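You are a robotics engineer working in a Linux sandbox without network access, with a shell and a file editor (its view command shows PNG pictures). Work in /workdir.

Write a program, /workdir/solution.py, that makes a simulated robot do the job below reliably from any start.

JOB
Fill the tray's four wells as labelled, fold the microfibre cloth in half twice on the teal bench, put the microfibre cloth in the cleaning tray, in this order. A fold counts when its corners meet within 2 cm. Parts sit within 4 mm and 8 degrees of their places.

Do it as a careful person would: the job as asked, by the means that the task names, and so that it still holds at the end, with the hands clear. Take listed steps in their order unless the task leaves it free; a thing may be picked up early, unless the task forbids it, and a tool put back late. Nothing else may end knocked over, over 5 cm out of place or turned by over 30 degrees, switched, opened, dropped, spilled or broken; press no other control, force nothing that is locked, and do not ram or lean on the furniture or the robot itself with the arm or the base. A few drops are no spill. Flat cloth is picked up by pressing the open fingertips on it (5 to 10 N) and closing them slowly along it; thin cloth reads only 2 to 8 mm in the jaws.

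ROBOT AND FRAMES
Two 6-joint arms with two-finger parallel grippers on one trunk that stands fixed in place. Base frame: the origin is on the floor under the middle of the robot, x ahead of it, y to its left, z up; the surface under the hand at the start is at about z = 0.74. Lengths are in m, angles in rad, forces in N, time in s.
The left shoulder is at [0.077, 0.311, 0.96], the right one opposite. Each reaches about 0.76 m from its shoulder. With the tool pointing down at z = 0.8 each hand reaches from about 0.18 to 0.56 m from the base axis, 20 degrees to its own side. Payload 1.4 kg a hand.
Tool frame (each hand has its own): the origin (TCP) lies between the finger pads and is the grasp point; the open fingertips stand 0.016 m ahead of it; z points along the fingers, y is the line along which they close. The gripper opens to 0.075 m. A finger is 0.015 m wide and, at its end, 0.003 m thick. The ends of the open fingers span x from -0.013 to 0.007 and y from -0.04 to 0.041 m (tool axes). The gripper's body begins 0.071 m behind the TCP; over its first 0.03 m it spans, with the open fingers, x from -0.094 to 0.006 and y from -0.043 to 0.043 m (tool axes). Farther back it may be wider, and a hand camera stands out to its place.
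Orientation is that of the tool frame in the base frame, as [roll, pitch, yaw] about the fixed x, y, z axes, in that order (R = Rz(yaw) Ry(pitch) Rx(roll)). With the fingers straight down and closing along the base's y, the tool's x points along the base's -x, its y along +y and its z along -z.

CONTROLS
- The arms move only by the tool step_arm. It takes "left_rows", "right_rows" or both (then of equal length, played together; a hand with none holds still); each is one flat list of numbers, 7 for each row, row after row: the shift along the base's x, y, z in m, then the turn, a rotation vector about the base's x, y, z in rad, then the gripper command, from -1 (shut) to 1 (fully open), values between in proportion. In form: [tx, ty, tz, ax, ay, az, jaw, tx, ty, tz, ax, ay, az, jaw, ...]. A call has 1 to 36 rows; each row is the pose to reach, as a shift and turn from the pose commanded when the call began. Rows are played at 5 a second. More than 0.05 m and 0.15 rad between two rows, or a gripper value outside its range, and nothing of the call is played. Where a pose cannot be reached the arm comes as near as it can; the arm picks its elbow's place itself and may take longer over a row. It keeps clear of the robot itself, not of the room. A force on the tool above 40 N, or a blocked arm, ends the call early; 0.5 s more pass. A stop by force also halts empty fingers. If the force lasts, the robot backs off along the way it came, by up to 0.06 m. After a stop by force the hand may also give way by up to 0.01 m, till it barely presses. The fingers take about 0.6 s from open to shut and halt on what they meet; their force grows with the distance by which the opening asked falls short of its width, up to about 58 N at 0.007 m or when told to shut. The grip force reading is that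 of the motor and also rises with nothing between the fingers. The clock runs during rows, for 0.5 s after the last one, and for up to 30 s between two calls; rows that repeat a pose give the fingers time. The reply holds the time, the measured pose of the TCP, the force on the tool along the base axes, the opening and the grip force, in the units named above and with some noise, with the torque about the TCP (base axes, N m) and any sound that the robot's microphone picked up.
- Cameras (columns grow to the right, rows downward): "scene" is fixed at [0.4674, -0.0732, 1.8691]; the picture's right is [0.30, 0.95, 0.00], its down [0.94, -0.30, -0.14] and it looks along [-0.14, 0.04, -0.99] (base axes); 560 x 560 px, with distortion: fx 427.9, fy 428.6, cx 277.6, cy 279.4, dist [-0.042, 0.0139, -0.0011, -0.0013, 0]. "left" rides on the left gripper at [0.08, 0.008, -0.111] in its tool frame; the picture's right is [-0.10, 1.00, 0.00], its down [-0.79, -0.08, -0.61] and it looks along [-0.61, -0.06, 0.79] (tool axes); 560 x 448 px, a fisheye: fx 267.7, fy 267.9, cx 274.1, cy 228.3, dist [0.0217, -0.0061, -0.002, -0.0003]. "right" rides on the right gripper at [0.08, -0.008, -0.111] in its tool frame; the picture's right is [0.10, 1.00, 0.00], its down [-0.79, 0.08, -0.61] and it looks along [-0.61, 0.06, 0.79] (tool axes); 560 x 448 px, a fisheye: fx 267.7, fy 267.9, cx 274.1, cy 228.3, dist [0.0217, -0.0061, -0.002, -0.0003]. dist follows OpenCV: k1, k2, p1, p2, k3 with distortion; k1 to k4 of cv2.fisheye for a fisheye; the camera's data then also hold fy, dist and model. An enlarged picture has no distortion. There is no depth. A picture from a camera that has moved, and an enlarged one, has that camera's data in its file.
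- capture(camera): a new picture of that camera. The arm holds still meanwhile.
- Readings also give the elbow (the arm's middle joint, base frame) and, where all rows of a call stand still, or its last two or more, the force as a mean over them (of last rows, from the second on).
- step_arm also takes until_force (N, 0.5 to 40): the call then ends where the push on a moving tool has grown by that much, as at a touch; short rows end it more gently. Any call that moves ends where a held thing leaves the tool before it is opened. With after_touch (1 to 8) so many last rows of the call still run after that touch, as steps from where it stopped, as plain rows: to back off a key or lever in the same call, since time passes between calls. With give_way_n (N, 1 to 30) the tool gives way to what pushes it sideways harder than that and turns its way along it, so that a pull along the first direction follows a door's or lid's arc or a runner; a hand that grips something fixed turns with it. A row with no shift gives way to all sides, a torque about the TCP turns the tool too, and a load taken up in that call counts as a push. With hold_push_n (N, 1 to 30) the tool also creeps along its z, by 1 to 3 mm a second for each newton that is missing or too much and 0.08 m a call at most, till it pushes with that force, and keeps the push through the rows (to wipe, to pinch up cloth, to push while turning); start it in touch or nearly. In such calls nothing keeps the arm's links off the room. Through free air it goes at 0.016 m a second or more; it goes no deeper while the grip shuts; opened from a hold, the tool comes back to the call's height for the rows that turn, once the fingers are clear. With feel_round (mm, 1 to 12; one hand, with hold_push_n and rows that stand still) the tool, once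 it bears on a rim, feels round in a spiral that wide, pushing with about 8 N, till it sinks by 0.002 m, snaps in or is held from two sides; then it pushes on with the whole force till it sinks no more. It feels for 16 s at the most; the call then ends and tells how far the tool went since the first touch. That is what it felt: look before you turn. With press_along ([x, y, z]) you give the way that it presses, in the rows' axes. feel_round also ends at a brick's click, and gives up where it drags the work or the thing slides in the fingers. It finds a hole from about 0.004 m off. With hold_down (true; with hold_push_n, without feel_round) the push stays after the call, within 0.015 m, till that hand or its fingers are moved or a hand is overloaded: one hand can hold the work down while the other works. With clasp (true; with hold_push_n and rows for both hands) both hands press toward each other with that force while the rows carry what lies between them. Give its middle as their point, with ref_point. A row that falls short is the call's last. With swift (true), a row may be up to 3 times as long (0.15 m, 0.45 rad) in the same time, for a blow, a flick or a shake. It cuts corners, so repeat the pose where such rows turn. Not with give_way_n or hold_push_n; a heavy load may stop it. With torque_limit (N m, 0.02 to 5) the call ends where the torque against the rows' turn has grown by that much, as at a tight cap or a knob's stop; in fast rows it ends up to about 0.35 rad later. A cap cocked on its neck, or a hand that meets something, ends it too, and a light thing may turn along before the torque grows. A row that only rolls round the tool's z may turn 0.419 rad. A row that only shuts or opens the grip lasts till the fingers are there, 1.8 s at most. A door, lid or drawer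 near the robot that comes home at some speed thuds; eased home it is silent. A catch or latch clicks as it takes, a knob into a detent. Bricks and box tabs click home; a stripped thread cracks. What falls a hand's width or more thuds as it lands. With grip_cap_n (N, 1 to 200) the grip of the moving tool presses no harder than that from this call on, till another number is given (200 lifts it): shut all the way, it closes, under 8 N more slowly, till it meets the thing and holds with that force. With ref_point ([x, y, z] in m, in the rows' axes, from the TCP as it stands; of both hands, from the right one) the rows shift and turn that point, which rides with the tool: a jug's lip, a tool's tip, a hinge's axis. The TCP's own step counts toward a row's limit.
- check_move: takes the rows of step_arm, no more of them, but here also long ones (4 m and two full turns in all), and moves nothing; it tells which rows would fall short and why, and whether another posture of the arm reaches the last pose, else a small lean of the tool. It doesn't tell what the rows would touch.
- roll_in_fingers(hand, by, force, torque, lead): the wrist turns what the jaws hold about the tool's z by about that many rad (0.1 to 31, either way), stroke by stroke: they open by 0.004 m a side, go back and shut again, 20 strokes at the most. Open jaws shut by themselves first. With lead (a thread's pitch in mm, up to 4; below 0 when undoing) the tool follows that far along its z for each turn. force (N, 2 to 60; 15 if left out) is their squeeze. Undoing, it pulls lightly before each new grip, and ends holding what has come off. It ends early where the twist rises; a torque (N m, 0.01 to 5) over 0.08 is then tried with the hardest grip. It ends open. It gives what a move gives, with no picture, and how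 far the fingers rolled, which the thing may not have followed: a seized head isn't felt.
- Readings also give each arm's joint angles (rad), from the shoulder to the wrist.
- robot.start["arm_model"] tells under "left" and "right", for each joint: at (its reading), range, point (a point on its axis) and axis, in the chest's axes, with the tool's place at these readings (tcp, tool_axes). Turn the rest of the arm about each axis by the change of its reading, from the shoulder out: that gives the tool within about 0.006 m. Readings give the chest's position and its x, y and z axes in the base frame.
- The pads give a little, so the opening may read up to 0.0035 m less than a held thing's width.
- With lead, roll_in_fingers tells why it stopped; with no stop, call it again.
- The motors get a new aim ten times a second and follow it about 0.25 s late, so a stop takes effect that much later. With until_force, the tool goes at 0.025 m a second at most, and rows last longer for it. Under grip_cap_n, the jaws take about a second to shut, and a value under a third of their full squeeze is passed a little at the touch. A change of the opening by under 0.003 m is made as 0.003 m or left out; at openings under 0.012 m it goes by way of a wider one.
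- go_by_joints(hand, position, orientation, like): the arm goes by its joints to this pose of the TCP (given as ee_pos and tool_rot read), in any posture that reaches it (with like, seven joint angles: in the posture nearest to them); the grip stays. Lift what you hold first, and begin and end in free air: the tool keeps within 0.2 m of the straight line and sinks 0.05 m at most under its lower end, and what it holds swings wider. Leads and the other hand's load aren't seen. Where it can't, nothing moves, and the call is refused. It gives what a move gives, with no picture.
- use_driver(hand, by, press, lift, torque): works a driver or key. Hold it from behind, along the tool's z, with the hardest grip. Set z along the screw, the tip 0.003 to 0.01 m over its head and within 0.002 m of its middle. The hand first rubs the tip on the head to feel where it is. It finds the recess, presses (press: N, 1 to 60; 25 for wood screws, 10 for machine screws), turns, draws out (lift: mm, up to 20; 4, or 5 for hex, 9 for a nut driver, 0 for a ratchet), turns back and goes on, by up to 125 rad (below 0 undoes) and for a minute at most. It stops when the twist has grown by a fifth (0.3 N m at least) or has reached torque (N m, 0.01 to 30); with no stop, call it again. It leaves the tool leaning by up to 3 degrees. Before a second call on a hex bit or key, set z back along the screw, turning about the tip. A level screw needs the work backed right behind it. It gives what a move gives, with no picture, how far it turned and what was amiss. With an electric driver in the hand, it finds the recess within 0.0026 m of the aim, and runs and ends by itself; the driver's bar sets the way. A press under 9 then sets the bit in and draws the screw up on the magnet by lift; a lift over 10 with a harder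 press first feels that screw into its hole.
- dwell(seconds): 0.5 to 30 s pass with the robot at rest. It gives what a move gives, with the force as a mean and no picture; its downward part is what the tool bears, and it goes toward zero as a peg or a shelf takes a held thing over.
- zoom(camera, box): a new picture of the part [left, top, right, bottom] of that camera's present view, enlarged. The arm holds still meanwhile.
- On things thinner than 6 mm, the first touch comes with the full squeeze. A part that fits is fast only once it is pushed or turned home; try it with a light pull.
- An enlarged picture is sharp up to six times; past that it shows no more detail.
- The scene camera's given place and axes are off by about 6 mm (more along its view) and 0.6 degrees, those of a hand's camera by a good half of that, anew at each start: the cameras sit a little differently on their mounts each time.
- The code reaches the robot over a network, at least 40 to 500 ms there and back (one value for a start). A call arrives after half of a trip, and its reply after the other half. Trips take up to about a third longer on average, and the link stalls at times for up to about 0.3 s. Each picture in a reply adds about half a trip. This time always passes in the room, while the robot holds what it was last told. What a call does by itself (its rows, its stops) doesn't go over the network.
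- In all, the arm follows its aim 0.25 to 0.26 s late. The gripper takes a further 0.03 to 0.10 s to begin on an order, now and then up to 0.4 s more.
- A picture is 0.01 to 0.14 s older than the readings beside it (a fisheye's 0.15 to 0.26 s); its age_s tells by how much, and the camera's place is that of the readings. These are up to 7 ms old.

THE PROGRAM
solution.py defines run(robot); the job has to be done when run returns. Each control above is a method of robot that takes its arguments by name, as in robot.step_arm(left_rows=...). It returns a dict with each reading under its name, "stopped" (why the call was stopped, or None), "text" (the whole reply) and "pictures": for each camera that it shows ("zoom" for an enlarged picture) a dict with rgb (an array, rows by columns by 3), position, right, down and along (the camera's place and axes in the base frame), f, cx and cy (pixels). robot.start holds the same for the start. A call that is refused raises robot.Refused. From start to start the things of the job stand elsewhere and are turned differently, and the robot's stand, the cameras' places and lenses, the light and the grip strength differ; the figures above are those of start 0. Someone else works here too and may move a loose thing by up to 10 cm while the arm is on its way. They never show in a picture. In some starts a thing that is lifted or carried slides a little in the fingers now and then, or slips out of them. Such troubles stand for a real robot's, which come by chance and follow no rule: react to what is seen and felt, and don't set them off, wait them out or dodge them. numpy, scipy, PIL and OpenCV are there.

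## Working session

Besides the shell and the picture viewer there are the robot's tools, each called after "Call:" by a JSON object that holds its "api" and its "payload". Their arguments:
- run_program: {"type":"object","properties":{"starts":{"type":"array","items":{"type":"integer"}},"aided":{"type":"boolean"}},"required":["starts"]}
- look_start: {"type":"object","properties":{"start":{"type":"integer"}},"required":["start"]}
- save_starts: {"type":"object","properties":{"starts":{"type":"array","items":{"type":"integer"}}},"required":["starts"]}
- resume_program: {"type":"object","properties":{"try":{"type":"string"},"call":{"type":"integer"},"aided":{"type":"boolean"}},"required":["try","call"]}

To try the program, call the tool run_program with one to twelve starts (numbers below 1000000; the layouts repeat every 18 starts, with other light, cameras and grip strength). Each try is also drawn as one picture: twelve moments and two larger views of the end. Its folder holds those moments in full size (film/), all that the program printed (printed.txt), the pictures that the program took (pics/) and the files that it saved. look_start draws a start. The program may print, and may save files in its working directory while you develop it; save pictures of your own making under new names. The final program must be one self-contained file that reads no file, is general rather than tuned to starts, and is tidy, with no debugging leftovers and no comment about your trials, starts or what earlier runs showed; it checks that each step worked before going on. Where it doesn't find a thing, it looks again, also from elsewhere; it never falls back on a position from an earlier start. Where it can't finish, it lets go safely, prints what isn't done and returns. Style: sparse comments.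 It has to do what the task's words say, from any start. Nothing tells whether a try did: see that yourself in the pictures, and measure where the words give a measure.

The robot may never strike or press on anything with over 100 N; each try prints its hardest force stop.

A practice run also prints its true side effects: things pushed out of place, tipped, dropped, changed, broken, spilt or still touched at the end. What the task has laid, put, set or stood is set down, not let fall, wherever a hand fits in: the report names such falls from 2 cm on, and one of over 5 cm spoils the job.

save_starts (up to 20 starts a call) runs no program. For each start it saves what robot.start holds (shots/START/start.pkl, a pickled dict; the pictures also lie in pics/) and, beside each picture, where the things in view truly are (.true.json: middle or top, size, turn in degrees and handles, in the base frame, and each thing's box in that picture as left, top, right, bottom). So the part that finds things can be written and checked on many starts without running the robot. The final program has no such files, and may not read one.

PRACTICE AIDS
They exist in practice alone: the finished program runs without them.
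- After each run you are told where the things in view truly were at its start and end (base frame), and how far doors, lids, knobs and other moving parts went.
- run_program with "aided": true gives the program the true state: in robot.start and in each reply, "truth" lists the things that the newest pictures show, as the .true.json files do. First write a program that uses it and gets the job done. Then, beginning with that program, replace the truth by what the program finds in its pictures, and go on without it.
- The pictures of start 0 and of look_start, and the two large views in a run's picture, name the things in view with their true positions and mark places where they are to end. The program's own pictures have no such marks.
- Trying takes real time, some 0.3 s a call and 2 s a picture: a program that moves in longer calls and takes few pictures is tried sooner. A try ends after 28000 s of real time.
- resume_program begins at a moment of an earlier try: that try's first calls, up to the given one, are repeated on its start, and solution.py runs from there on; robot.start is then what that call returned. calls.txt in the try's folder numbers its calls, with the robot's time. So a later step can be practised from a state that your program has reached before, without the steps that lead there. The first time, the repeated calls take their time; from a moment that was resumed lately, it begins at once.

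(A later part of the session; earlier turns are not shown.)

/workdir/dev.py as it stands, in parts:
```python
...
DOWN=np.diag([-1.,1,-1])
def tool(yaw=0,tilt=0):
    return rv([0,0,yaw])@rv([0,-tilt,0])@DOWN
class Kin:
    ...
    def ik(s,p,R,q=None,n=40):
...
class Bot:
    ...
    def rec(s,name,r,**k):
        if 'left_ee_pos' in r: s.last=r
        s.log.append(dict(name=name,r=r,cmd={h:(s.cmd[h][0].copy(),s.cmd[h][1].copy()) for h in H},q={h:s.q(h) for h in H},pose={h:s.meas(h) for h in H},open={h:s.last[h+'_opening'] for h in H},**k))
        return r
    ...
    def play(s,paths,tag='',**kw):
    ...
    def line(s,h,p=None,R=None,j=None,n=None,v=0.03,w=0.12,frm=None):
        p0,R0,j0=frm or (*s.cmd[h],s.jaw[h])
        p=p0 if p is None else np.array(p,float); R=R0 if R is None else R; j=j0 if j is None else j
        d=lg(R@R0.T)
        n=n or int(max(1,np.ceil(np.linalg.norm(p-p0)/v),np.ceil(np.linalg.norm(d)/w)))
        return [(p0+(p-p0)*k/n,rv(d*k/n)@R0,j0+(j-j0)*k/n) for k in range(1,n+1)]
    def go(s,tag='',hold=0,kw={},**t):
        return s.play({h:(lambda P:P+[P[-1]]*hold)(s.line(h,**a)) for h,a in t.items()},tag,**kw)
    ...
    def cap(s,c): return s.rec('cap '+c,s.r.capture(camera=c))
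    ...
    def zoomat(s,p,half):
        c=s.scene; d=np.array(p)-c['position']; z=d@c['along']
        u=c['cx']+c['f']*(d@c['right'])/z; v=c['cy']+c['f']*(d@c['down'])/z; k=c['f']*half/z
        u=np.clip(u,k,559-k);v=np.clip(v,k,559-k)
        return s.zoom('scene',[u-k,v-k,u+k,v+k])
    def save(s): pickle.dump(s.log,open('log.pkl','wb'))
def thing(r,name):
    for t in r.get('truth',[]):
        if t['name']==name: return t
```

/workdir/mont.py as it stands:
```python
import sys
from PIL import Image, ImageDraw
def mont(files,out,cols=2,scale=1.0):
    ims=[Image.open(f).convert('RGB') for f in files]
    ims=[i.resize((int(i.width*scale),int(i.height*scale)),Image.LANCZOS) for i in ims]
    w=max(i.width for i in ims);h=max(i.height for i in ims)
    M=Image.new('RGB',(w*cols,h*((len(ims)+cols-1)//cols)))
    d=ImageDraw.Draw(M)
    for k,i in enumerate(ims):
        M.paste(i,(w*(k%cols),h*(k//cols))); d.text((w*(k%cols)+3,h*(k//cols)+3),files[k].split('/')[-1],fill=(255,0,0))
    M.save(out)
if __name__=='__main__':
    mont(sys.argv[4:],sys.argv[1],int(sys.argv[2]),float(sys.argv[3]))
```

View /workdir/tmp/a.png

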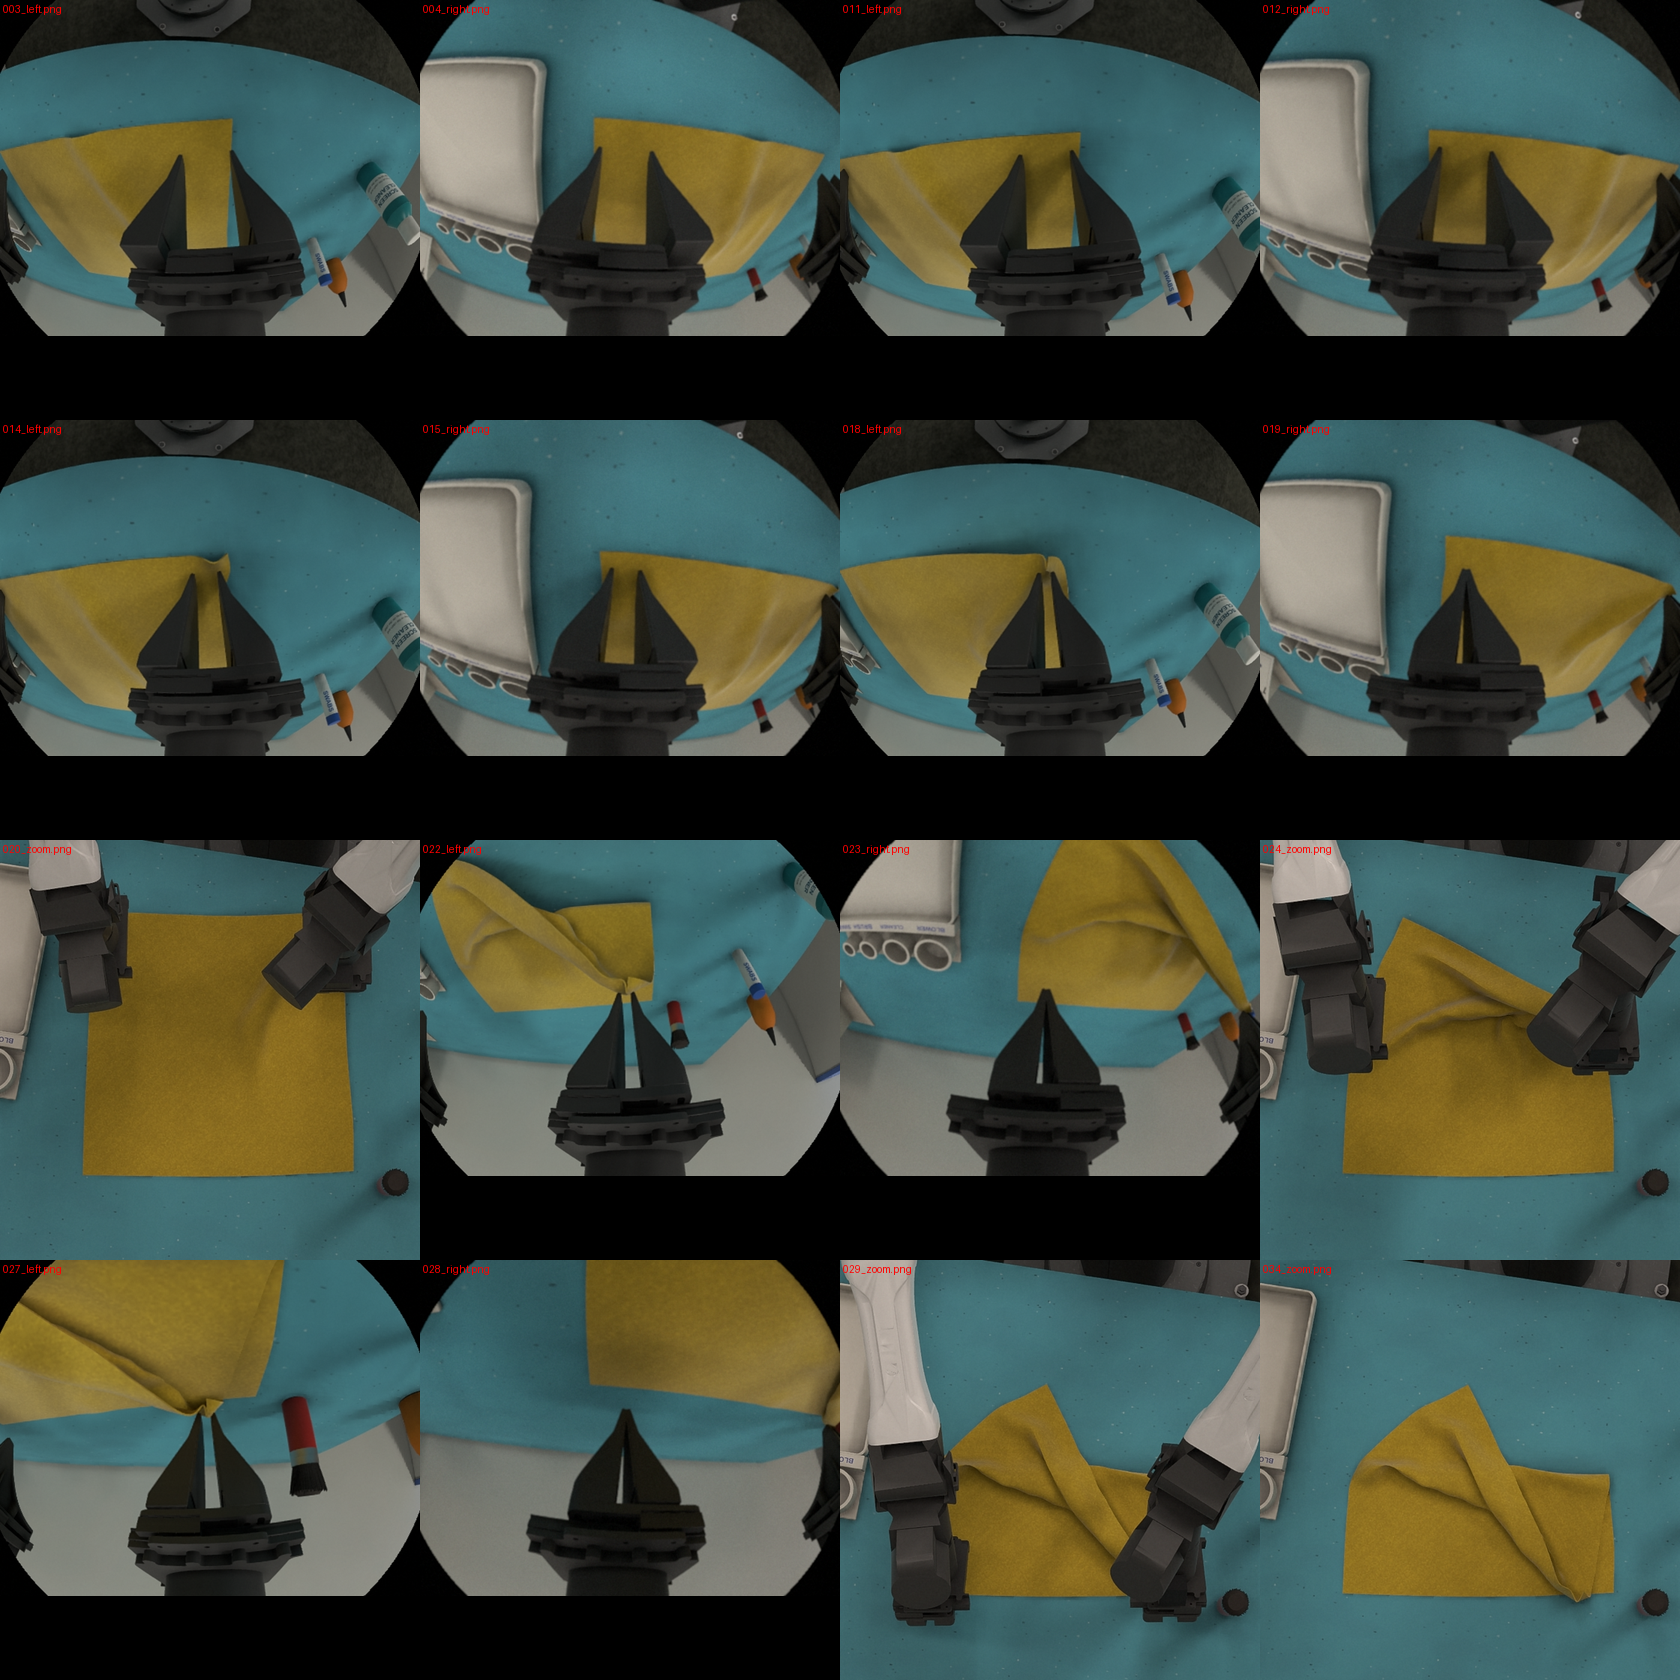

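```bash
cd /workdir; cat > solution.py <<'EOF'
import sys; sys.path.insert(0,'/workdir')
from dev import *
def run(robot):
    b=Bot(robot); b.scene=robot.start['pictures']['scene']
    b.rec('start',robot.start)
    try: main(b,robot)
    finally: b.save()
def main(b,robot):
    rng=np.random.default_rng(1)
    b.go('up',**{h:dict(p=b.cmd[h][0]*[1,1,0]+[0,0,1.0]) for h in H})
    b.go('park',left=dict(p=[0.12,0.58,1.0],R=tool(1.2,0)),right=dict(p=[0.12,-0.58,1.0],R=tool(-1.2,0)))
    b.cap('scene')
    for x in (0.35,0.7):
        for y in (-0.45,-0.1,0.25):
            b.zoomat([x,y,0.74],0.22)
    b.go('back',left=dict(p=[0.3,0.35,0.97],R=DOWN),right=dict(p=[0.3,-0.35,0.97],R=DOWN))
    cl=np.array(thing(robot.start,'microfibre cloth')['centre'])
    for h,sg in (('left',1),('right',-1)):
        for k in range(22):
            while True:
                p=np.array([rng.uniform(0.3,0.68),sg*rng.uniform(-0.12,0.42),rng.uniform(0.79,0.95)])
                if p[1]>cl[1]+0.05 and p[2]<0.92: continue
                az=np.arctan2(p[1]-sg*0.3,p[0]-0.06)
                R=tool(az+rng.uniform(-0.8,0.8),rng.choice([0,0.3,0.55]))
                q,e=b.K[h].ik(p,R,b.q(h))
                if e<1e-3 and q[2]>0.45: break
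            p0=b.cmd[h][0]
            P=[]
            if min(p0[2],p[2])<0.92 and max(p0[1],p[1])>cl[1]+0.05:
                P=b.line(h,p=[p0[0],p0[1],max(0.92,p0[2])]); P+=b.line(h,p=[p[0],p[1],max(0.92,p[2])],R=R,frm=P[-1])
            P+=b.line(h,p=p,R=R,j=rng.choice([0.075,0.035,0.0]),frm=P[-1] if P else None)
            b.play({h:P+[P[-1]]*3},'pose')
            b.cap(h)
        b.go('up',**{h:dict(p=b.cmd[h][0]*[1,1,0]+[0,0,0.95])})
        b.go('back',**{h:dict(p=[0.3,0.35*sg,0.97],R=DOWN)})
EOF
```

```text
(no output)
```

Call:
{"api": "run_program", "payload": {"starts": [14,2,3], "aided": true}}

```text
start 14: the program ran to its end; ended at 172 s after 102 calls; force stops 0; side effects: none; picture: runs/004_start14/film.png
truly, at the start (base frame, m): air blower middle [0.584, 0.35, 0.792], turned -96.0 degrees; screen cleaner middle [0.354, 0.275, 0.794], turned -32.0 degrees; dust brush middle [0.619, 0.184, 0.781], turned 59.0 degrees; swab tube middle [0.491, 0.25, 0.779], turned -61.0 degrees; microfibre cloth middle [0.489, -0.041, 0.742], its own corners [[0.31, 0.091, 0.741], [0.353, -0.218, 0.741], [0.668, -0.17, 0.741], [0.623, 0.131, 0.741]], 99% lying open; teal bench top [0.598, -0.375, 0.74], turned -90.0 degrees; tray top [0.413, -0.365, 0.744], turned -90.0 degrees; cleaning tray middle [0.45, -0.365, 0.754], turned -90.0 degrees
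truly, at the end (base frame, m): air blower middle [0.584, 0.35, 0.792], turned -96.0 degrees; screen cleaner middle [0.355, 0.274, 0.794], turned -38.0 degrees; dust brush middle [0.619, 0.184, 0.781], turned 59.0 degrees; swab tube middle [0.491, 0.25, 0.779], turned -61.0 degrees; microfibre cloth middle [0.458, -0.066, 0.743], its own corners [[0.299, 0.076, 0.741], [0.34, -0.228, 0.741], [0.622, -0.206, 0.741], [0.597, 0.092, 0.741]], 88% lying open; teal bench top [0.598, -0.375, 0.74], turned -90.0 degrees; tray top [0.413, -0.365, 0.744], turned -90.0 degrees; cleaning tray middle [0.45, -0.365, 0.754], turned -90.0 degrees; white phone middle [0.383, -0.64, 0.745], turned -90.0 degrees; green pad middle [0.523, -0.6, 0.744], turned 0.0 degrees
9] open=0.0 g=39.7 
back t=86.5 l p=[0.3382 0.3206 0.8967] d=[ 38.2 -29.4 -73.3] F=[2.5, 0.3, 0.4] open=0.0 g=39.5 
pose t=88.7 r p=[ 0.3121 -0.2985  0.95  ] d=[-1.2 -2.6  7.9] F=[0.0, -0.8, 1.9] open=0.0751 g=0.1 
pose t=92.5 r p=[ 0.4415 -0.1844  0.9382] d=[ 1.5 -0.7  3.3] F=[-5.7, -1.7, -2.3] open=0.0751 g=0.0 
pose t=95.2 r p=[ 0.3378 -0.1654  0.9232] d=[-1.1 -2.5 -3.8] F=[3.9, 2.0, 0.3] open=0.0751 g=0.0 
pose t=98.3 r p=[ 0.381  -0.2863  0.8211] d=[0.3 4.1 5.8] F=[0.0, 0.6, 1.4] open=0.0751 g=0.0 
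pose t=101.2 r p=[ 0.5367 -0.3308  0.8332] d=[5.2 0.9 8.2] F=[-7.5, 0.4, -1.4] open=0.0352 g=0.0 
pose t=104.0 r p=[ 0.4662 -0.1923  0.9138] d=[-2.8  1.1 -6.5] F=[4.3, 1.5, 1.0] open=0.0352 g=0.1 
pose t=108.2 r p=[ 0.3453 -0.1578  0.9104] d=[ 8.1 -0.7 -6.2] F=[3.4, 1.7, -0.3] open=0.0352 g=0.0 
pose t=112.6 r p=[ 0.4105 -0.1878  0.8513] d=[-2.2  5.1  1.8] F=[1.5, 0.7, 1.0] open=0.0352 g=0.1 
pose t=115.7 r p=[ 0.3454 -0.1208  0.9206] d=[ 3.3 -5.2  1.5] F=[-2.9, -2.3, -0.9] open=0.0 g=43.1 
pose t=120.2 r p=[ 0.6041 -0.3842  0.8219] d=[-7.4 -0.5  5.9] F=[-3.4, 1.5, -0.3] open=0.0 g=43.0 
pose t=124.8 r p=[ 0.3913 -0.0386  0.9273] d=[ -1.3   0.5 -15.8] F=[1.2, -0.6, -2.5] open=0.0359 g=0.0 
pose t=127.6 r p=[ 0.4373 -0.1744  0.8895] d=[ 1.2 -0.6  3. ] F=[-5.2, -1.3, -1.0] open=0.0 g=42.8 
pose t=130.5 r p=[ 0.5686 -0.1145  0.8388] d=[-8.8 -1.9  4.2] F=[-5.2, -2.4, 0.4] open=0.0 g=42.8 
pose t=133.7 r p=[ 0.4098 -0.0667  0.9379] d=[  5.9  -1.3 -11.1] F=[2.0, 1.8, -0.6] open=0.0751 g=0.0 
pose t=138.8 r p=[ 0.4217 -0.2636  0.8065] d=[ 1.9  5.  10.8] F=[-0.6, 0.6, 1.2] open=0.0751 g=0.0 
pose t=146.1 r p=[0.3642 0.0709 0.9331] d=[ 0.3 -8.6  3.7] F=[-2.1, -3.0, -2.1] open=0.0352 g=0.1 
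pose t=151.8 r p=[ 0.5634 -0.3422  0.8673] d=[ 1.8  3.6 14.8] F=[0.3, -0.2, 0.7] open=0.0 g=40.8 
pose t=155.4 r p=[ 0.3485 -0.1696  0.8835] d=[ 6.8  3.8 -6.4] F=[3.6, 1.3, 0.9] open=0.0352 g=0.1 
pose t=158.6 r p=[ 0.5396 -0.2826  0.8182] d=[3.4 3.6 5.5] F=[-5.4, -1.2, 0.5] open=0.0 g=42.6 
pose t=161.8 r p=[ 0.3712 -0.3726  0.9441] d=[-2.4  0.6 -1.4] F=[3.1, -0.7, 2.0] open=0.0352 g=0.0 
pose t=164.7 r p=[ 0.4009 -0.2378  0.9374] d=[-2.4  1.3 -0.8] F=[-2.7, -1.6, -2.0] open=0.0751 g=0.0 
pose t=168.1 r p=[ 0.3926 -0.3124  0.8996] d=[2.6 0.2 6.8] F=[-0.6, 0.2, 1.6] open=0.0751 g=0.1 
up t=169.7 r p=[ 0.3972 -0.3129  0.9433] d=[ 7.2 -0.3 -6.7] F=[0.5, 2.0, -0.8] open=0.0751 g=0.0 
back t=171.6 r p=[ 0.3046 -0.3454  0.9662] d=[ 4.6  4.6 -3.8] F=[-3.1, 1.5, -1.5] open=0.0751 g=0.1

start 2: the program ran to its end; ended at 183 s after 102 calls; force stops 0; side effects: none; picture: runs/004_start2/film.png
truly, at the start (base frame, m): air blower middle [0.344, 0.215, 0.792], turned -28.0 degrees; screen cleaner middle [0.293, 0.291, 0.794], turned 150.0 degrees; dust brush middle [0.243, 0.389, 0.781], turned -7.0 degrees; swab tube middle [0.242, 0.263, 0.779], turned -93.0 degrees; microfibre cloth middle [0.389, 0.001, 0.742], its own corners [[0.207, 0.129, 0.741], [0.257, -0.179, 0.741], [0.571, -0.124, 0.741], [0.519, 0.177, 0.741]], 99% lying open; teal bench top [0.498, -0.325, 0.74], turned -90.0 degrees; tray top [0.313, -0.315, 0.744], turned -90.0 degrees; cleaning tray middle [0.35, -0.315, 0.754], turned -90.0 degrees
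truly, at the end (base frame, m): air blower middle [0.344, 0.215, 0.792], turned -28.0 degrees; screen cleaner middle [0.293, 0.291, 0.794], turned 150.0 degrees; dust brush middle [0.243, 0.389, 0.781], turned -7.0 degrees; swab tube middle [0.242, 0.263, 0.779], turned -93.0 degrees; microfibre cloth middle [0.389, 0.001, 0.742], its own corners [[0.207, 0.129, 0.741], [0.257, -0.179, 0.741], [0.571, -0.124, 0.741], [0.519, 0.177, 0.741]], 99% lying open; teal bench top [0.498, -0.325, 0.74], turned -90.0 degrees; tray top [0.313, -0.315, 0.744], turned -90.0 degrees; cleaning tray middle [0.35, -0.315, 0.754], turned -90.0 degrees; green pad middle [0.423, -0.55, 0.744], turned 0.0 degrees; white phone middle [0.283, -0.59, 0.745], turned -90.0 degrees; thumb nut middle [0.27, -0.715, 0.747], turned 0.0 degrees; thumb nut middle [0.328, -0.715, 0.747], turned 0.0 degrees; bridge bar middle [0.214, -0.715, 0.745], turned -90.0 degrees
 open=0.0 g=39.1 
back t=84.4 l p=[ 0.1492 -0.038   0.9991] d=[-150.8 -388.    29.1] F=[0.2, -2.3, 2.2] open=0.0 g=39.2 
pose t=86.9 r p=[ 0.3137 -0.3012  0.9489] d=[ 0.4 -5.3  6.8] F=[-0.1, -0.7, 1.3] open=0.0749 g=0.2 
pose t=91.4 r p=[ 0.44   -0.1861  0.9376] d=[-0.  -2.4  2.7] F=[-3.6, -0.1, -1.9] open=0.0749 g=0.0 
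pose t=94.7 r p=[ 0.3364 -0.1667  0.9221] d=[-2.5 -3.8 -4.9] F=[3.6, 0.9, 0.1] open=0.0749 g=0.1 
pose t=98.7 r p=[ 0.3824 -0.2869  0.8227] d=[1.7 3.5 7.4] F=[0.9, 0.3, 0.7] open=0.0749 g=0.0 
pose t=102.2 r p=[ 0.5419 -0.3311  0.8405] d=[10.4  0.6 15.5] F=[-0.7, 1.2, 0.5] open=0.0352 g=0.0 
pose t=105.6 r p=[ 0.4685 -0.1895  0.9127] d=[-0.5  3.9 -7.6] F=[3.7, 1.1, 0.1] open=0.0352 g=0.1 
pose t=110.5 r p=[ 0.3452 -0.1579  0.9109] d=[ 8.  -0.8 -5.7] F=[4.5, 2.5, 0.0] open=0.0352 g=0.0 
pose t=115.6 r p=[ 0.4125 -0.1883  0.8523] d=[-0.2  4.6  2.8] F=[0.8, 1.5, 0.8] open=0.0352 g=0.0 
pose t=119.2 r p=[ 0.3436 -0.1186  0.9219] d=[ 1.5 -3.   2.8] F=[-3.0, -2.5, -0.6] open=0.0 g=43.8 
pose t=123.5 r p=[ 0.4038 -0.3963  0.8523] d=[-8.1  0.5  4.4] F=[-4.5, 2.1, 0.1] open=0.0 g=43.3 
pose t=128.0 r p=[ 0.3478 -0.1417  0.8438] d=[-2.7 -0.8 -3.5] F=[4.0, 1.6, -0.8] open=0.0749 g=0.0 
pose t=131.5 r p=[ 0.3852 -0.2982  0.9039] d=[-1.5 -1.5  1.1] F=[-2.9, -0.6, -1.2] open=0.0749 g=0.0 
pose t=135.8 r p=[ 0.3176 -0.3457  0.8428] d=[ 0.5  3.3 -0.6] F=[2.1, 0.4, -0.7] open=0.0 g=42.7 
pose t=139.1 r p=[ 0.4163 -0.2778  0.8501] d=[-4.8  1.   1. ] F=[-4.1, -1.0, -0.1] open=0.0746 g=0.0 
pose t=146.0 r p=[0.3657 0.0761 0.9359] d=[ 1.8 -3.4  6.5] F=[-4.1, -4.6, -1.7] open=0.0 g=43.2 
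pose t=152.3 r p=[ 0.5637 -0.3473  0.8662] d=[ 2.1 -1.5 13.7] F=[-0.4, -0.1, 2.9] open=0.0346 g=0.1 
pose t=157.7 r p=[0.3303 0.0381 0.9088] d=[ 0.6 -7.3 -1.3] F=[-1.3, -2.1, 0.9] open=0.0749 g=0.1 
pose t=161.5 r p=[ 0.3387 -0.1195  0.8083] d=[-3.3  1.1  0.7] F=[1.2, 1.0, 0.8] open=0.0349 g=0.0 
pose t=166.1 r p=[ 0.4036 -0.2377  0.9406] d=[0.3 1.4 2.4] F=[-4.4, -0.1, -2.3] open=0.0 g=43.0 
pose t=170.1 r p=[ 0.3905 -0.3085  0.8974] d=[0.5 4.1 4.6] F=[2.0, 1.0, -0.1] open=0.0349 g=0.0 
pose t=174.6 r p=[ 0.4723 -0.3734  0.812 ] d=[ 1.2  5.7 10.6] F=[-0.9, -0.1, 1.4] open=0.0 g=42.9 
pose t=178.0 r p=[ 0.427  -0.382   0.9126] d=[ 2.7  0.8 -4. ] F=[3.5, 0.6, -0.1] open=0.0 g=43.3 
up t=180.1 r p=[ 0.4271 -0.3829  0.9391] d=[  2.8  -0.1 -10.9] F=[-0.4, 0.0, -1.1] open=0.0 g=43.4 
back t=182.4 r p=[ 0.3005 -0.3558  0.9594] d=[  0.5  -5.8 -10.6] F=[0.3, -0.2, -2.1] open=0.0 g=43.0

start 3: the program ran to its end; ended at 186 s after 102 calls; force stops 1, the hardest at 40 N; side effects: none; picture: runs/004_start3/film.png
truly, at the start (base frame, m): air blower middle [0.483, 0.302, 0.792], turned 117.0 degrees; screen cleaner middle [0.521, 0.185, 0.794], turned -165.0 degrees; dust brush middle [0.583, 0.19, 0.781], turned -5.0 degrees; swab tube middle [0.464, 0.189, 0.779], turned -64.0 degrees; microfibre cloth middle [0.541, -0.017, 0.742], its own corners [[0.358, 0.111, 0.741], [0.41, -0.198, 0.741], [0.724, -0.141, 0.741], [0.67, 0.159, 0.741]], 99% lying open; teal bench top [0.648, -0.325, 0.74], turned -90.0 degrees; tray top [0.463, -0.315, 0.744], turned -90.0 degrees; cleaning tray middle [0.5, -0.315, 0.754], turned -90.0 degrees
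truly, at the end (base frame, m): air blower middle [0.483, 0.302, 0.792], turned 117.0 degrees; screen cleaner middle [0.521, 0.185, 0.794], turned -165.0 degrees; dust brush middle [0.583, 0.19, 0.781], turned -5.0 degrees; swab tube middle [0.464, 0.189, 0.779], turned -64.0 degrees; microfibre cloth middle [0.541, -0.017, 0.742], its own corners [[0.358, 0.111, 0.741], [0.41, -0.198, 0.741], [0.724, -0.141, 0.741], [0.67, 0.159, 0.741]], 99% lying open; teal bench top [0.648, -0.325, 0.74], turned -90.0 degrees; tray top [0.463, -0.315, 0.744], turned -90.0 degrees; cleaning tray middle [0.5, -0.315, 0.754], turned -90.0 degrees; white phone middle [0.433, -0.59, 0.745], turned -90.0 degrees; green pad middle [0.573, -0.55, 0.744], turned 0.0 degrees; bridge bar middle [0.364, -0.715, 0.745], turned -90.0 degrees; thumb nut middle [0.42, -0.715, 0.747], turned 0.0 degrees
ps so far: 1, the hardest at 40 N']
pose t=120.7 r p=[ 0.3203 -0.3229  0.9385] d=[ 4.1  3.4 -1.1] F=[3.0, 0.1, 1.3] open=0.0 g=41.6 
    ['stops so far: 1, the hardest at 40 N']
pose t=125.9 r p=[0.391  0.0642 0.9445] d=[ 5.1 -4.9  9.2] F=[-3.3, -5.1, -3.0] open=0.0353 g=0.1 
    ['stops so far: 1, the hardest at 40 N']
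pose t=131.3 r p=[0.3716 0.0294 0.8144] d=[-9.8  4.2 13. ] F=[-1.5, 0.3, 1.3] open=0.0749 g=0.1 
    ['stops so far: 1, the hardest at 40 N']
pose t=136.2 r p=[ 0.3375 -0.3305  0.8726] d=[ 3.3 -0.1 -0.2] F=[2.4, 0.2, -0.8] open=0.0349 g=0.0 
    ['stops so far: 1, the hardest at 40 N']
pose t=140.3 r p=[ 0.5055 -0.1505  0.8331] d=[-0.7 -2.3 10.1] F=[-4.9, -1.6, -0.4] open=0.0 g=40.1 
    ['stops so far: 1, the hardest at 40 N']
pose t=143.7 r p=[ 0.4481 -0.1508  0.9388] d=[ 2.3  1.4 -0. ] F=[2.7, 0.6, -0.1] open=0.0 g=40.2 
    ['stops so far: 1, the hardest at 40 N']
pose t=147.6 r p=[ 0.4737 -0.3066  0.8538] d=[-10.2  -1.4   6.3] F=[-4.4, -0.7, -0.3] open=0.0353 g=0.0 
    ['stops so far: 1, the hardest at 40 N']
pose t=151.2 r p=[ 0.6146 -0.3635  0.8461] d=[-1.  -0.4 12.6] F=[-7.0, 1.5, -1.0] open=0.0749 g=0.2 
    ['stops so far: 1, the hardest at 40 N']
pose t=155.7 r p=[ 0.3178 -0.2967  0.941 ] d=[ 4.5 -0.8 -1.1] F=[3.0, -1.7, 1.6] open=0.0749 g=0.0 
    ['stops so far: 1, the hardest at 40 N']
pose t=160.4 r p=[ 0.435  -0.1833  0.9404] d=[-5.   0.4  5.5] F=[-5.2, -2.4, -1.4] open=0.0749 g=0.0 
    ['stops so far: 1, the hardest at 40 N']
pose t=163.8 r p=[ 0.3325 -0.1659  0.9245] d=[-6.4 -3.  -2.5] F=[3.6, 0.9, 1.6] open=0.0749 g=0.0 
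    ['stops so far: 1, the hardest at 40 N']
pose t=167.7 r p=[ 0.3749 -0.2859  0.8204] d=[-5.8  4.5  5.1] F=[1.9, 0.6, 1.3] open=0.0749 g=0.0 
    ['stops so far: 1, the hardest at 40 N']
pose t=171.4 r p=[ 0.538  -0.3314  0.837 ] d=[ 6.5  0.3 12. ] F=[1.4, 0.3, 1.7] open=0.0353 g=0.0 
    ['stops so far: 1, the hardest at 40 N']
pose t=175.1 r p=[ 0.4555 -0.1951  0.9107] d=[-13.5  -1.7  -9.6] F=[2.5, 1.2, -0.8] open=0.0353 g=0.2 
    ['stops so far: 1, the hardest at 40 N']
pose t=180.1 r p=[ 0.3414 -0.1563  0.9124] d=[ 4.2  0.8 -4.2] F=[5.4, 2.3, 0.3] open=0.0353 g=0.1 
    ['stops so far: 1, the hardest at 40 N']
up t=182.3 r p=[ 0.3378 -0.1588  0.9396] d=[  0.6  -1.7 -10.4] F=[1.5, 0.1, -1.9] open=0.0353 g=0.0 
    ['stops so far: 1, the hardest at 40 N']
back t=185.5 r p=[ 0.3019 -0.3541  0.9669] d=[ 1.9 -4.1 -3.1] F=[2.8, 0.2, -0.3] open=0.0353 g=0.0 
    ['stops so far: 1, the hardest at 40 N']
```

```bash
cd /workdir; for s in 14 2 3; do echo == $s; grep -v "^    \[" runs/004_start$s/printed.txt | grep -n -i -e stop -e "park" | cut -c1-330 | head -8;  done; grep -v "stops so far" runs/004_start14/printed.txt | sed -n 5,22p | cut -c1-250
```

```text
== 14
3:park t=5.4 l p=[0.1202 0.5782 0.9987] d=[ 0.2 -1.8 -1.3] F=[-0.9, -4.2, -2.4] open=0.0751 g=0.1 
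4:park t=5.4 r p=[ 0.1185 -0.5785  0.9996] d=[-1.5  1.5 -0.4] F=[-0.7, 3.5, -2.3] open=0.0751 g=0.0 
== 2
3:park t=6.0 l p=[0.121  0.5771 1.0005] d=[ 1.  -2.9  0.5] F=[-0.8, -4.3, -2.7] open=0.0749 g=0.0 
4:park t=6.0 r p=[ 0.1188 -0.5748  1.0001] d=[-1.2  5.2  0.1] F=[-0.1, 4.0, -2.6] open=0.0749 g=0.0 
== 3
3:park t=5.2 l p=[0.1192 0.5808 1.0003] d=[-0.8  0.8  0.3] F=[-0.7, -2.2, -1.3] open=0.0749 g=0.0 
4:park t=5.2 r p=[ 0.1206 -0.5755  1.0004] d=[0.6 4.5 0.4] F=[-1.0, 3.8, -2.4] open=0.0749 g=0.1 
24:pose t=73.2 l p=[ 0.3311 -0.2623  0.8943] d=[ -28.9 -291.4   37. ] F=[-1.2, 2.7, 0.7] open=0.0454 g=0.0 stopped in row 3 (right hand): the force on the tool passed its limit at 40 N (the readings are from after the stop); the commanded pose is now the measured one
back t=10.6 l p=[0.2881 0.3499 0.9688] d=[-11.9  -0.1  -1.2] F=[-2.0, 0.0, -2.2] open=0.0751 g=0.1 
back t=10.6 r p=[ 0.2899 -0.351   0.9701] d=[-10.1  -1.    0.1] F=[-2.8, -0.1, -1.3] open=0.0751 g=0.0 
pose t=14.6 l p=[ 0.4679 -0.0222  0.9277] d=[-4.4 25.4 73.2] F=[-3.1, 3.1, -1.3] open=0.0751 g=0.1 
pose t=16.1 l p=[ 0.466  -0.0208  0.9345] d=[ 135.  -362.6    6.7] F=[-2.0, 1.9, 0.1] open=0.0751 g=0.1 
pose t=17.8 l p=[ 0.4592 -0.0302  0.9343] d=[ 149.9 -273.9   -2.8] F=[-1.5, 1.1, 0.6] open=0.067 g=0.1 
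pose t=19.6 l p=[ 0.4595 -0.0301  0.9342] d=[ -13.8 -226.8    9.9] F=[-1.9, 1.5, 0.4] open=0.0352 g=0.1 
pose t=21.7 l p=[ 0.4006 -0.0348  0.9435] d=[ -18.4 -226.2   -2. ] F=[4.0, -4.0, 2.0] open=0.0751 g=0.0 
pose t=23.4 l p=[ 0.4717 -0.0377  0.9482] d=[-116.8 -240.1   11.4] F=[-2.4, 1.6, 0.7] open=0.0555 g=0.0 
pose t=25.9 l p=[ 0.3797 -0.1036  0.9399] d=[ 66.8 -84.5  41.9] F=[-2.1, 2.7, -1.0] open=0.0355 g=0.1 
pose t=28.5 l p=[ 0.4643 -0.1256  0.8391] d=[ 59.3 -78.   41.7] F=[-3.8, 4.4, -0.1] open=0.0 g=42.9 
pose t=29.7 l p=[ 0.474  -0.135   0.8639] d=[-128.7 -377.7  -61.3] F=[-1.5, 1.3, -0.5] open=0.0 g=42.9 
pose t=31.8 l p=[ 0.4674 -0.1354  0.8632] d=[ 136.3 -132.3    6.9] F=[-2.0, 0.1, 1.0] open=0.0751 g=0.0 
pose t=33.5 l p=[ 0.4672 -0.1359  0.8634] d=[ 46.9 -27.5 -58.8] F=[-0.1, 1.8, 0.1] open=0.0129 g=0.2 
pose t=37.4 l p=[0.4968 0.1616 0.8625] d=[ 35.5 -29.3 -82.2] F=[5.4, -1.8, -0.1] open=0.0 g=42.9 
pose t=42.3 l p=[ 0.3676 -0.1194  0.7656] d=[ 42.8 -27.6 -58.2] F=[0.7, -0.8, 1.0] open=0.0 g=43.1 
pose t=48.3 l p=[0.3861 0.2852 0.8518] d=[ 37.9 -30.2 -71.2] F=[-3.3, 2.1, -0.7] open=0.0751 g=0.1 
pose t=52.0 l p=[0.446  0.3598 0.865 ] d=[ 37.1 -31.7 -78.9] F=[3.9, -0.2, -0.6] open=0.0 g=41.7 
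pose t=56.3 l p=[0.4932 0.0466 0.8817] d=[ 40.8 -23.  -64.2] F=[-4.5, 3.2, 0.3] open=0.0355 g=0.0 
```

```bash
cd /workdir; python3 -c "
from dev import *
for s in (14,3):
  log=pickle.load(open(f'runs/004_start{s}/log.pkl','rb'))
  n=0
  for e in log:
    if e['name'].startswith('step pose'):
        print(e['cmd']['left'][0], e['pose']['left'][0], e['q']['left'],[l for l in e['r']['text'].split('\n') if not l.startswith(('t:','left_','right_','chest','left joints','right joints'))]); n+=1
        if n>3: break
"; python3 mont.py tmp/a.png 3 0.8 runs/004_start14/film/0[1-3]*.png runs/004_start3/film/0[2-4]*.png
```

```text
[ 0.4723 -0.0476  0.8545] [ 0.4679 -0.0222  0.9277] [ 0.667  1.094  0.353  1.407  1.463 -0.4  ] ["left hand out of reach, approached as far as the arm can: row 16 (row 16: the arm can't take that pose from this posture; short by 0.028 m and 0.07 rad)"]
[0.331  0.3418 0.9278] [ 0.466  -0.0208  0.9345] [ 0.667  1.112  0.291  1.452  1.459 -0.407] ["left hand out of reach, approached as far as the arm can: row 1 (row 1: the arm can't take that pose from this posture; short by 0.02 m and 0.0 rad)"]
[0.3093 0.2437 0.9371] [ 0.4592 -0.0302  0.9343] [ 0.691  1.115  0.286  1.456  1.463 -0.429] ["left hand out of reach, approached as far as the arm can: row 1 (row 1: the arm can't take that pose from this posture; short by 0.011 m and 0.052 rad)"]
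[0.4733 0.1967 0.9243] [ 0.4595 -0.0301  0.9342] [ 0.691  1.11   0.297  1.449  1.463 -0.435] ["left hand out of reach, approached as far as the arm can: row 1 (row 1: the arm can't take that pose from this posture; short by 0.028 m and 0.035 rad)"]
[ 0.4723 -0.0476  0.8545] [ 0.469  -0.0233  0.9333] [ 0.667  1.059  0.401  1.375  1.461 -0.396] ["left hand out of reach, approached as far as the arm can: row 16 (row 16: the arm can't take that pose from this posture; short by 0.027 m and 0.07 rad)"]
[0.331  0.3418 0.9278] [ 0.4662 -0.0213  0.9359] [ 0.667  1.073  0.361  1.412  1.461 -0.4  ] ["left hand out of reach, approached as far as the arm can: row 1 (row 1: the arm can't take that pose from this posture; short by 0.02 m and 0.0 rad)"]
[0.419  0.1914 0.9455] [ 0.4673 -0.0222  0.9366] [ 0.667  1.094  0.318  1.431  1.461 -0.405] ["left hand out of reach, approached as far as the arm can: row 1 (row 1: the arm can't take that pose from this posture; short by 0.025 m and 0.105 rad)"]
[ 0.3129 -0.0191  0.898 ] [ 0.387  -0.1572  0.9147] [ 0.965  1.171  0.283  1.297  1.442 -0.742] ["left hand out of reach, approached as far as the arm can: row 8 (row 8: the arm can't take that pose from this posture; short by 0.027 m and 0.105 rad)"]
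```

View /workdir/tmp/a.png

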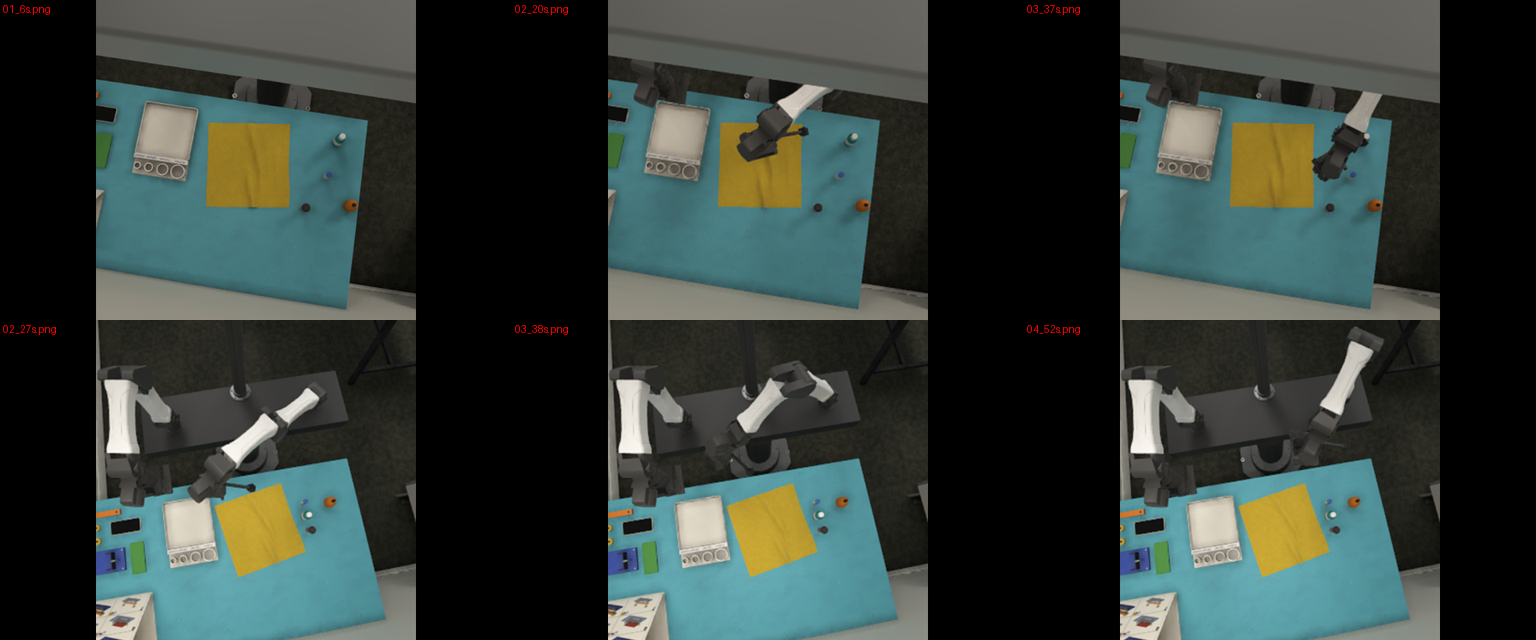

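```bash
cd /workdir; ls runs/004_start3/pics/*.png | head -12;  python3 mont.py tmp/a.png 3 1 runs/004_start14/pics/00[7-9]_zoom.png $(ls runs/004_start14/pics/*_right.png | sed -n '3p;6p;11p')
```

```text
runs/004_start3/pics/000_left.png
runs/004_start3/pics/000_right.png
runs/004_start3/pics/000_scene.png
runs/004_start3/pics/004_scene.png
runs/004_start3/pics/005_zoom.png
runs/004_start3/pics/006_zoom.png
runs/004_start3/pics/007_zoom.png
runs/004_start3/pics/008_zoom.png
runs/004_start3/pics/009_zoom.png
runs/004_start3/pics/010_zoom.png
runs/004_start3/pics/014_left.png
runs/004_start3/pics/017_left.png
```

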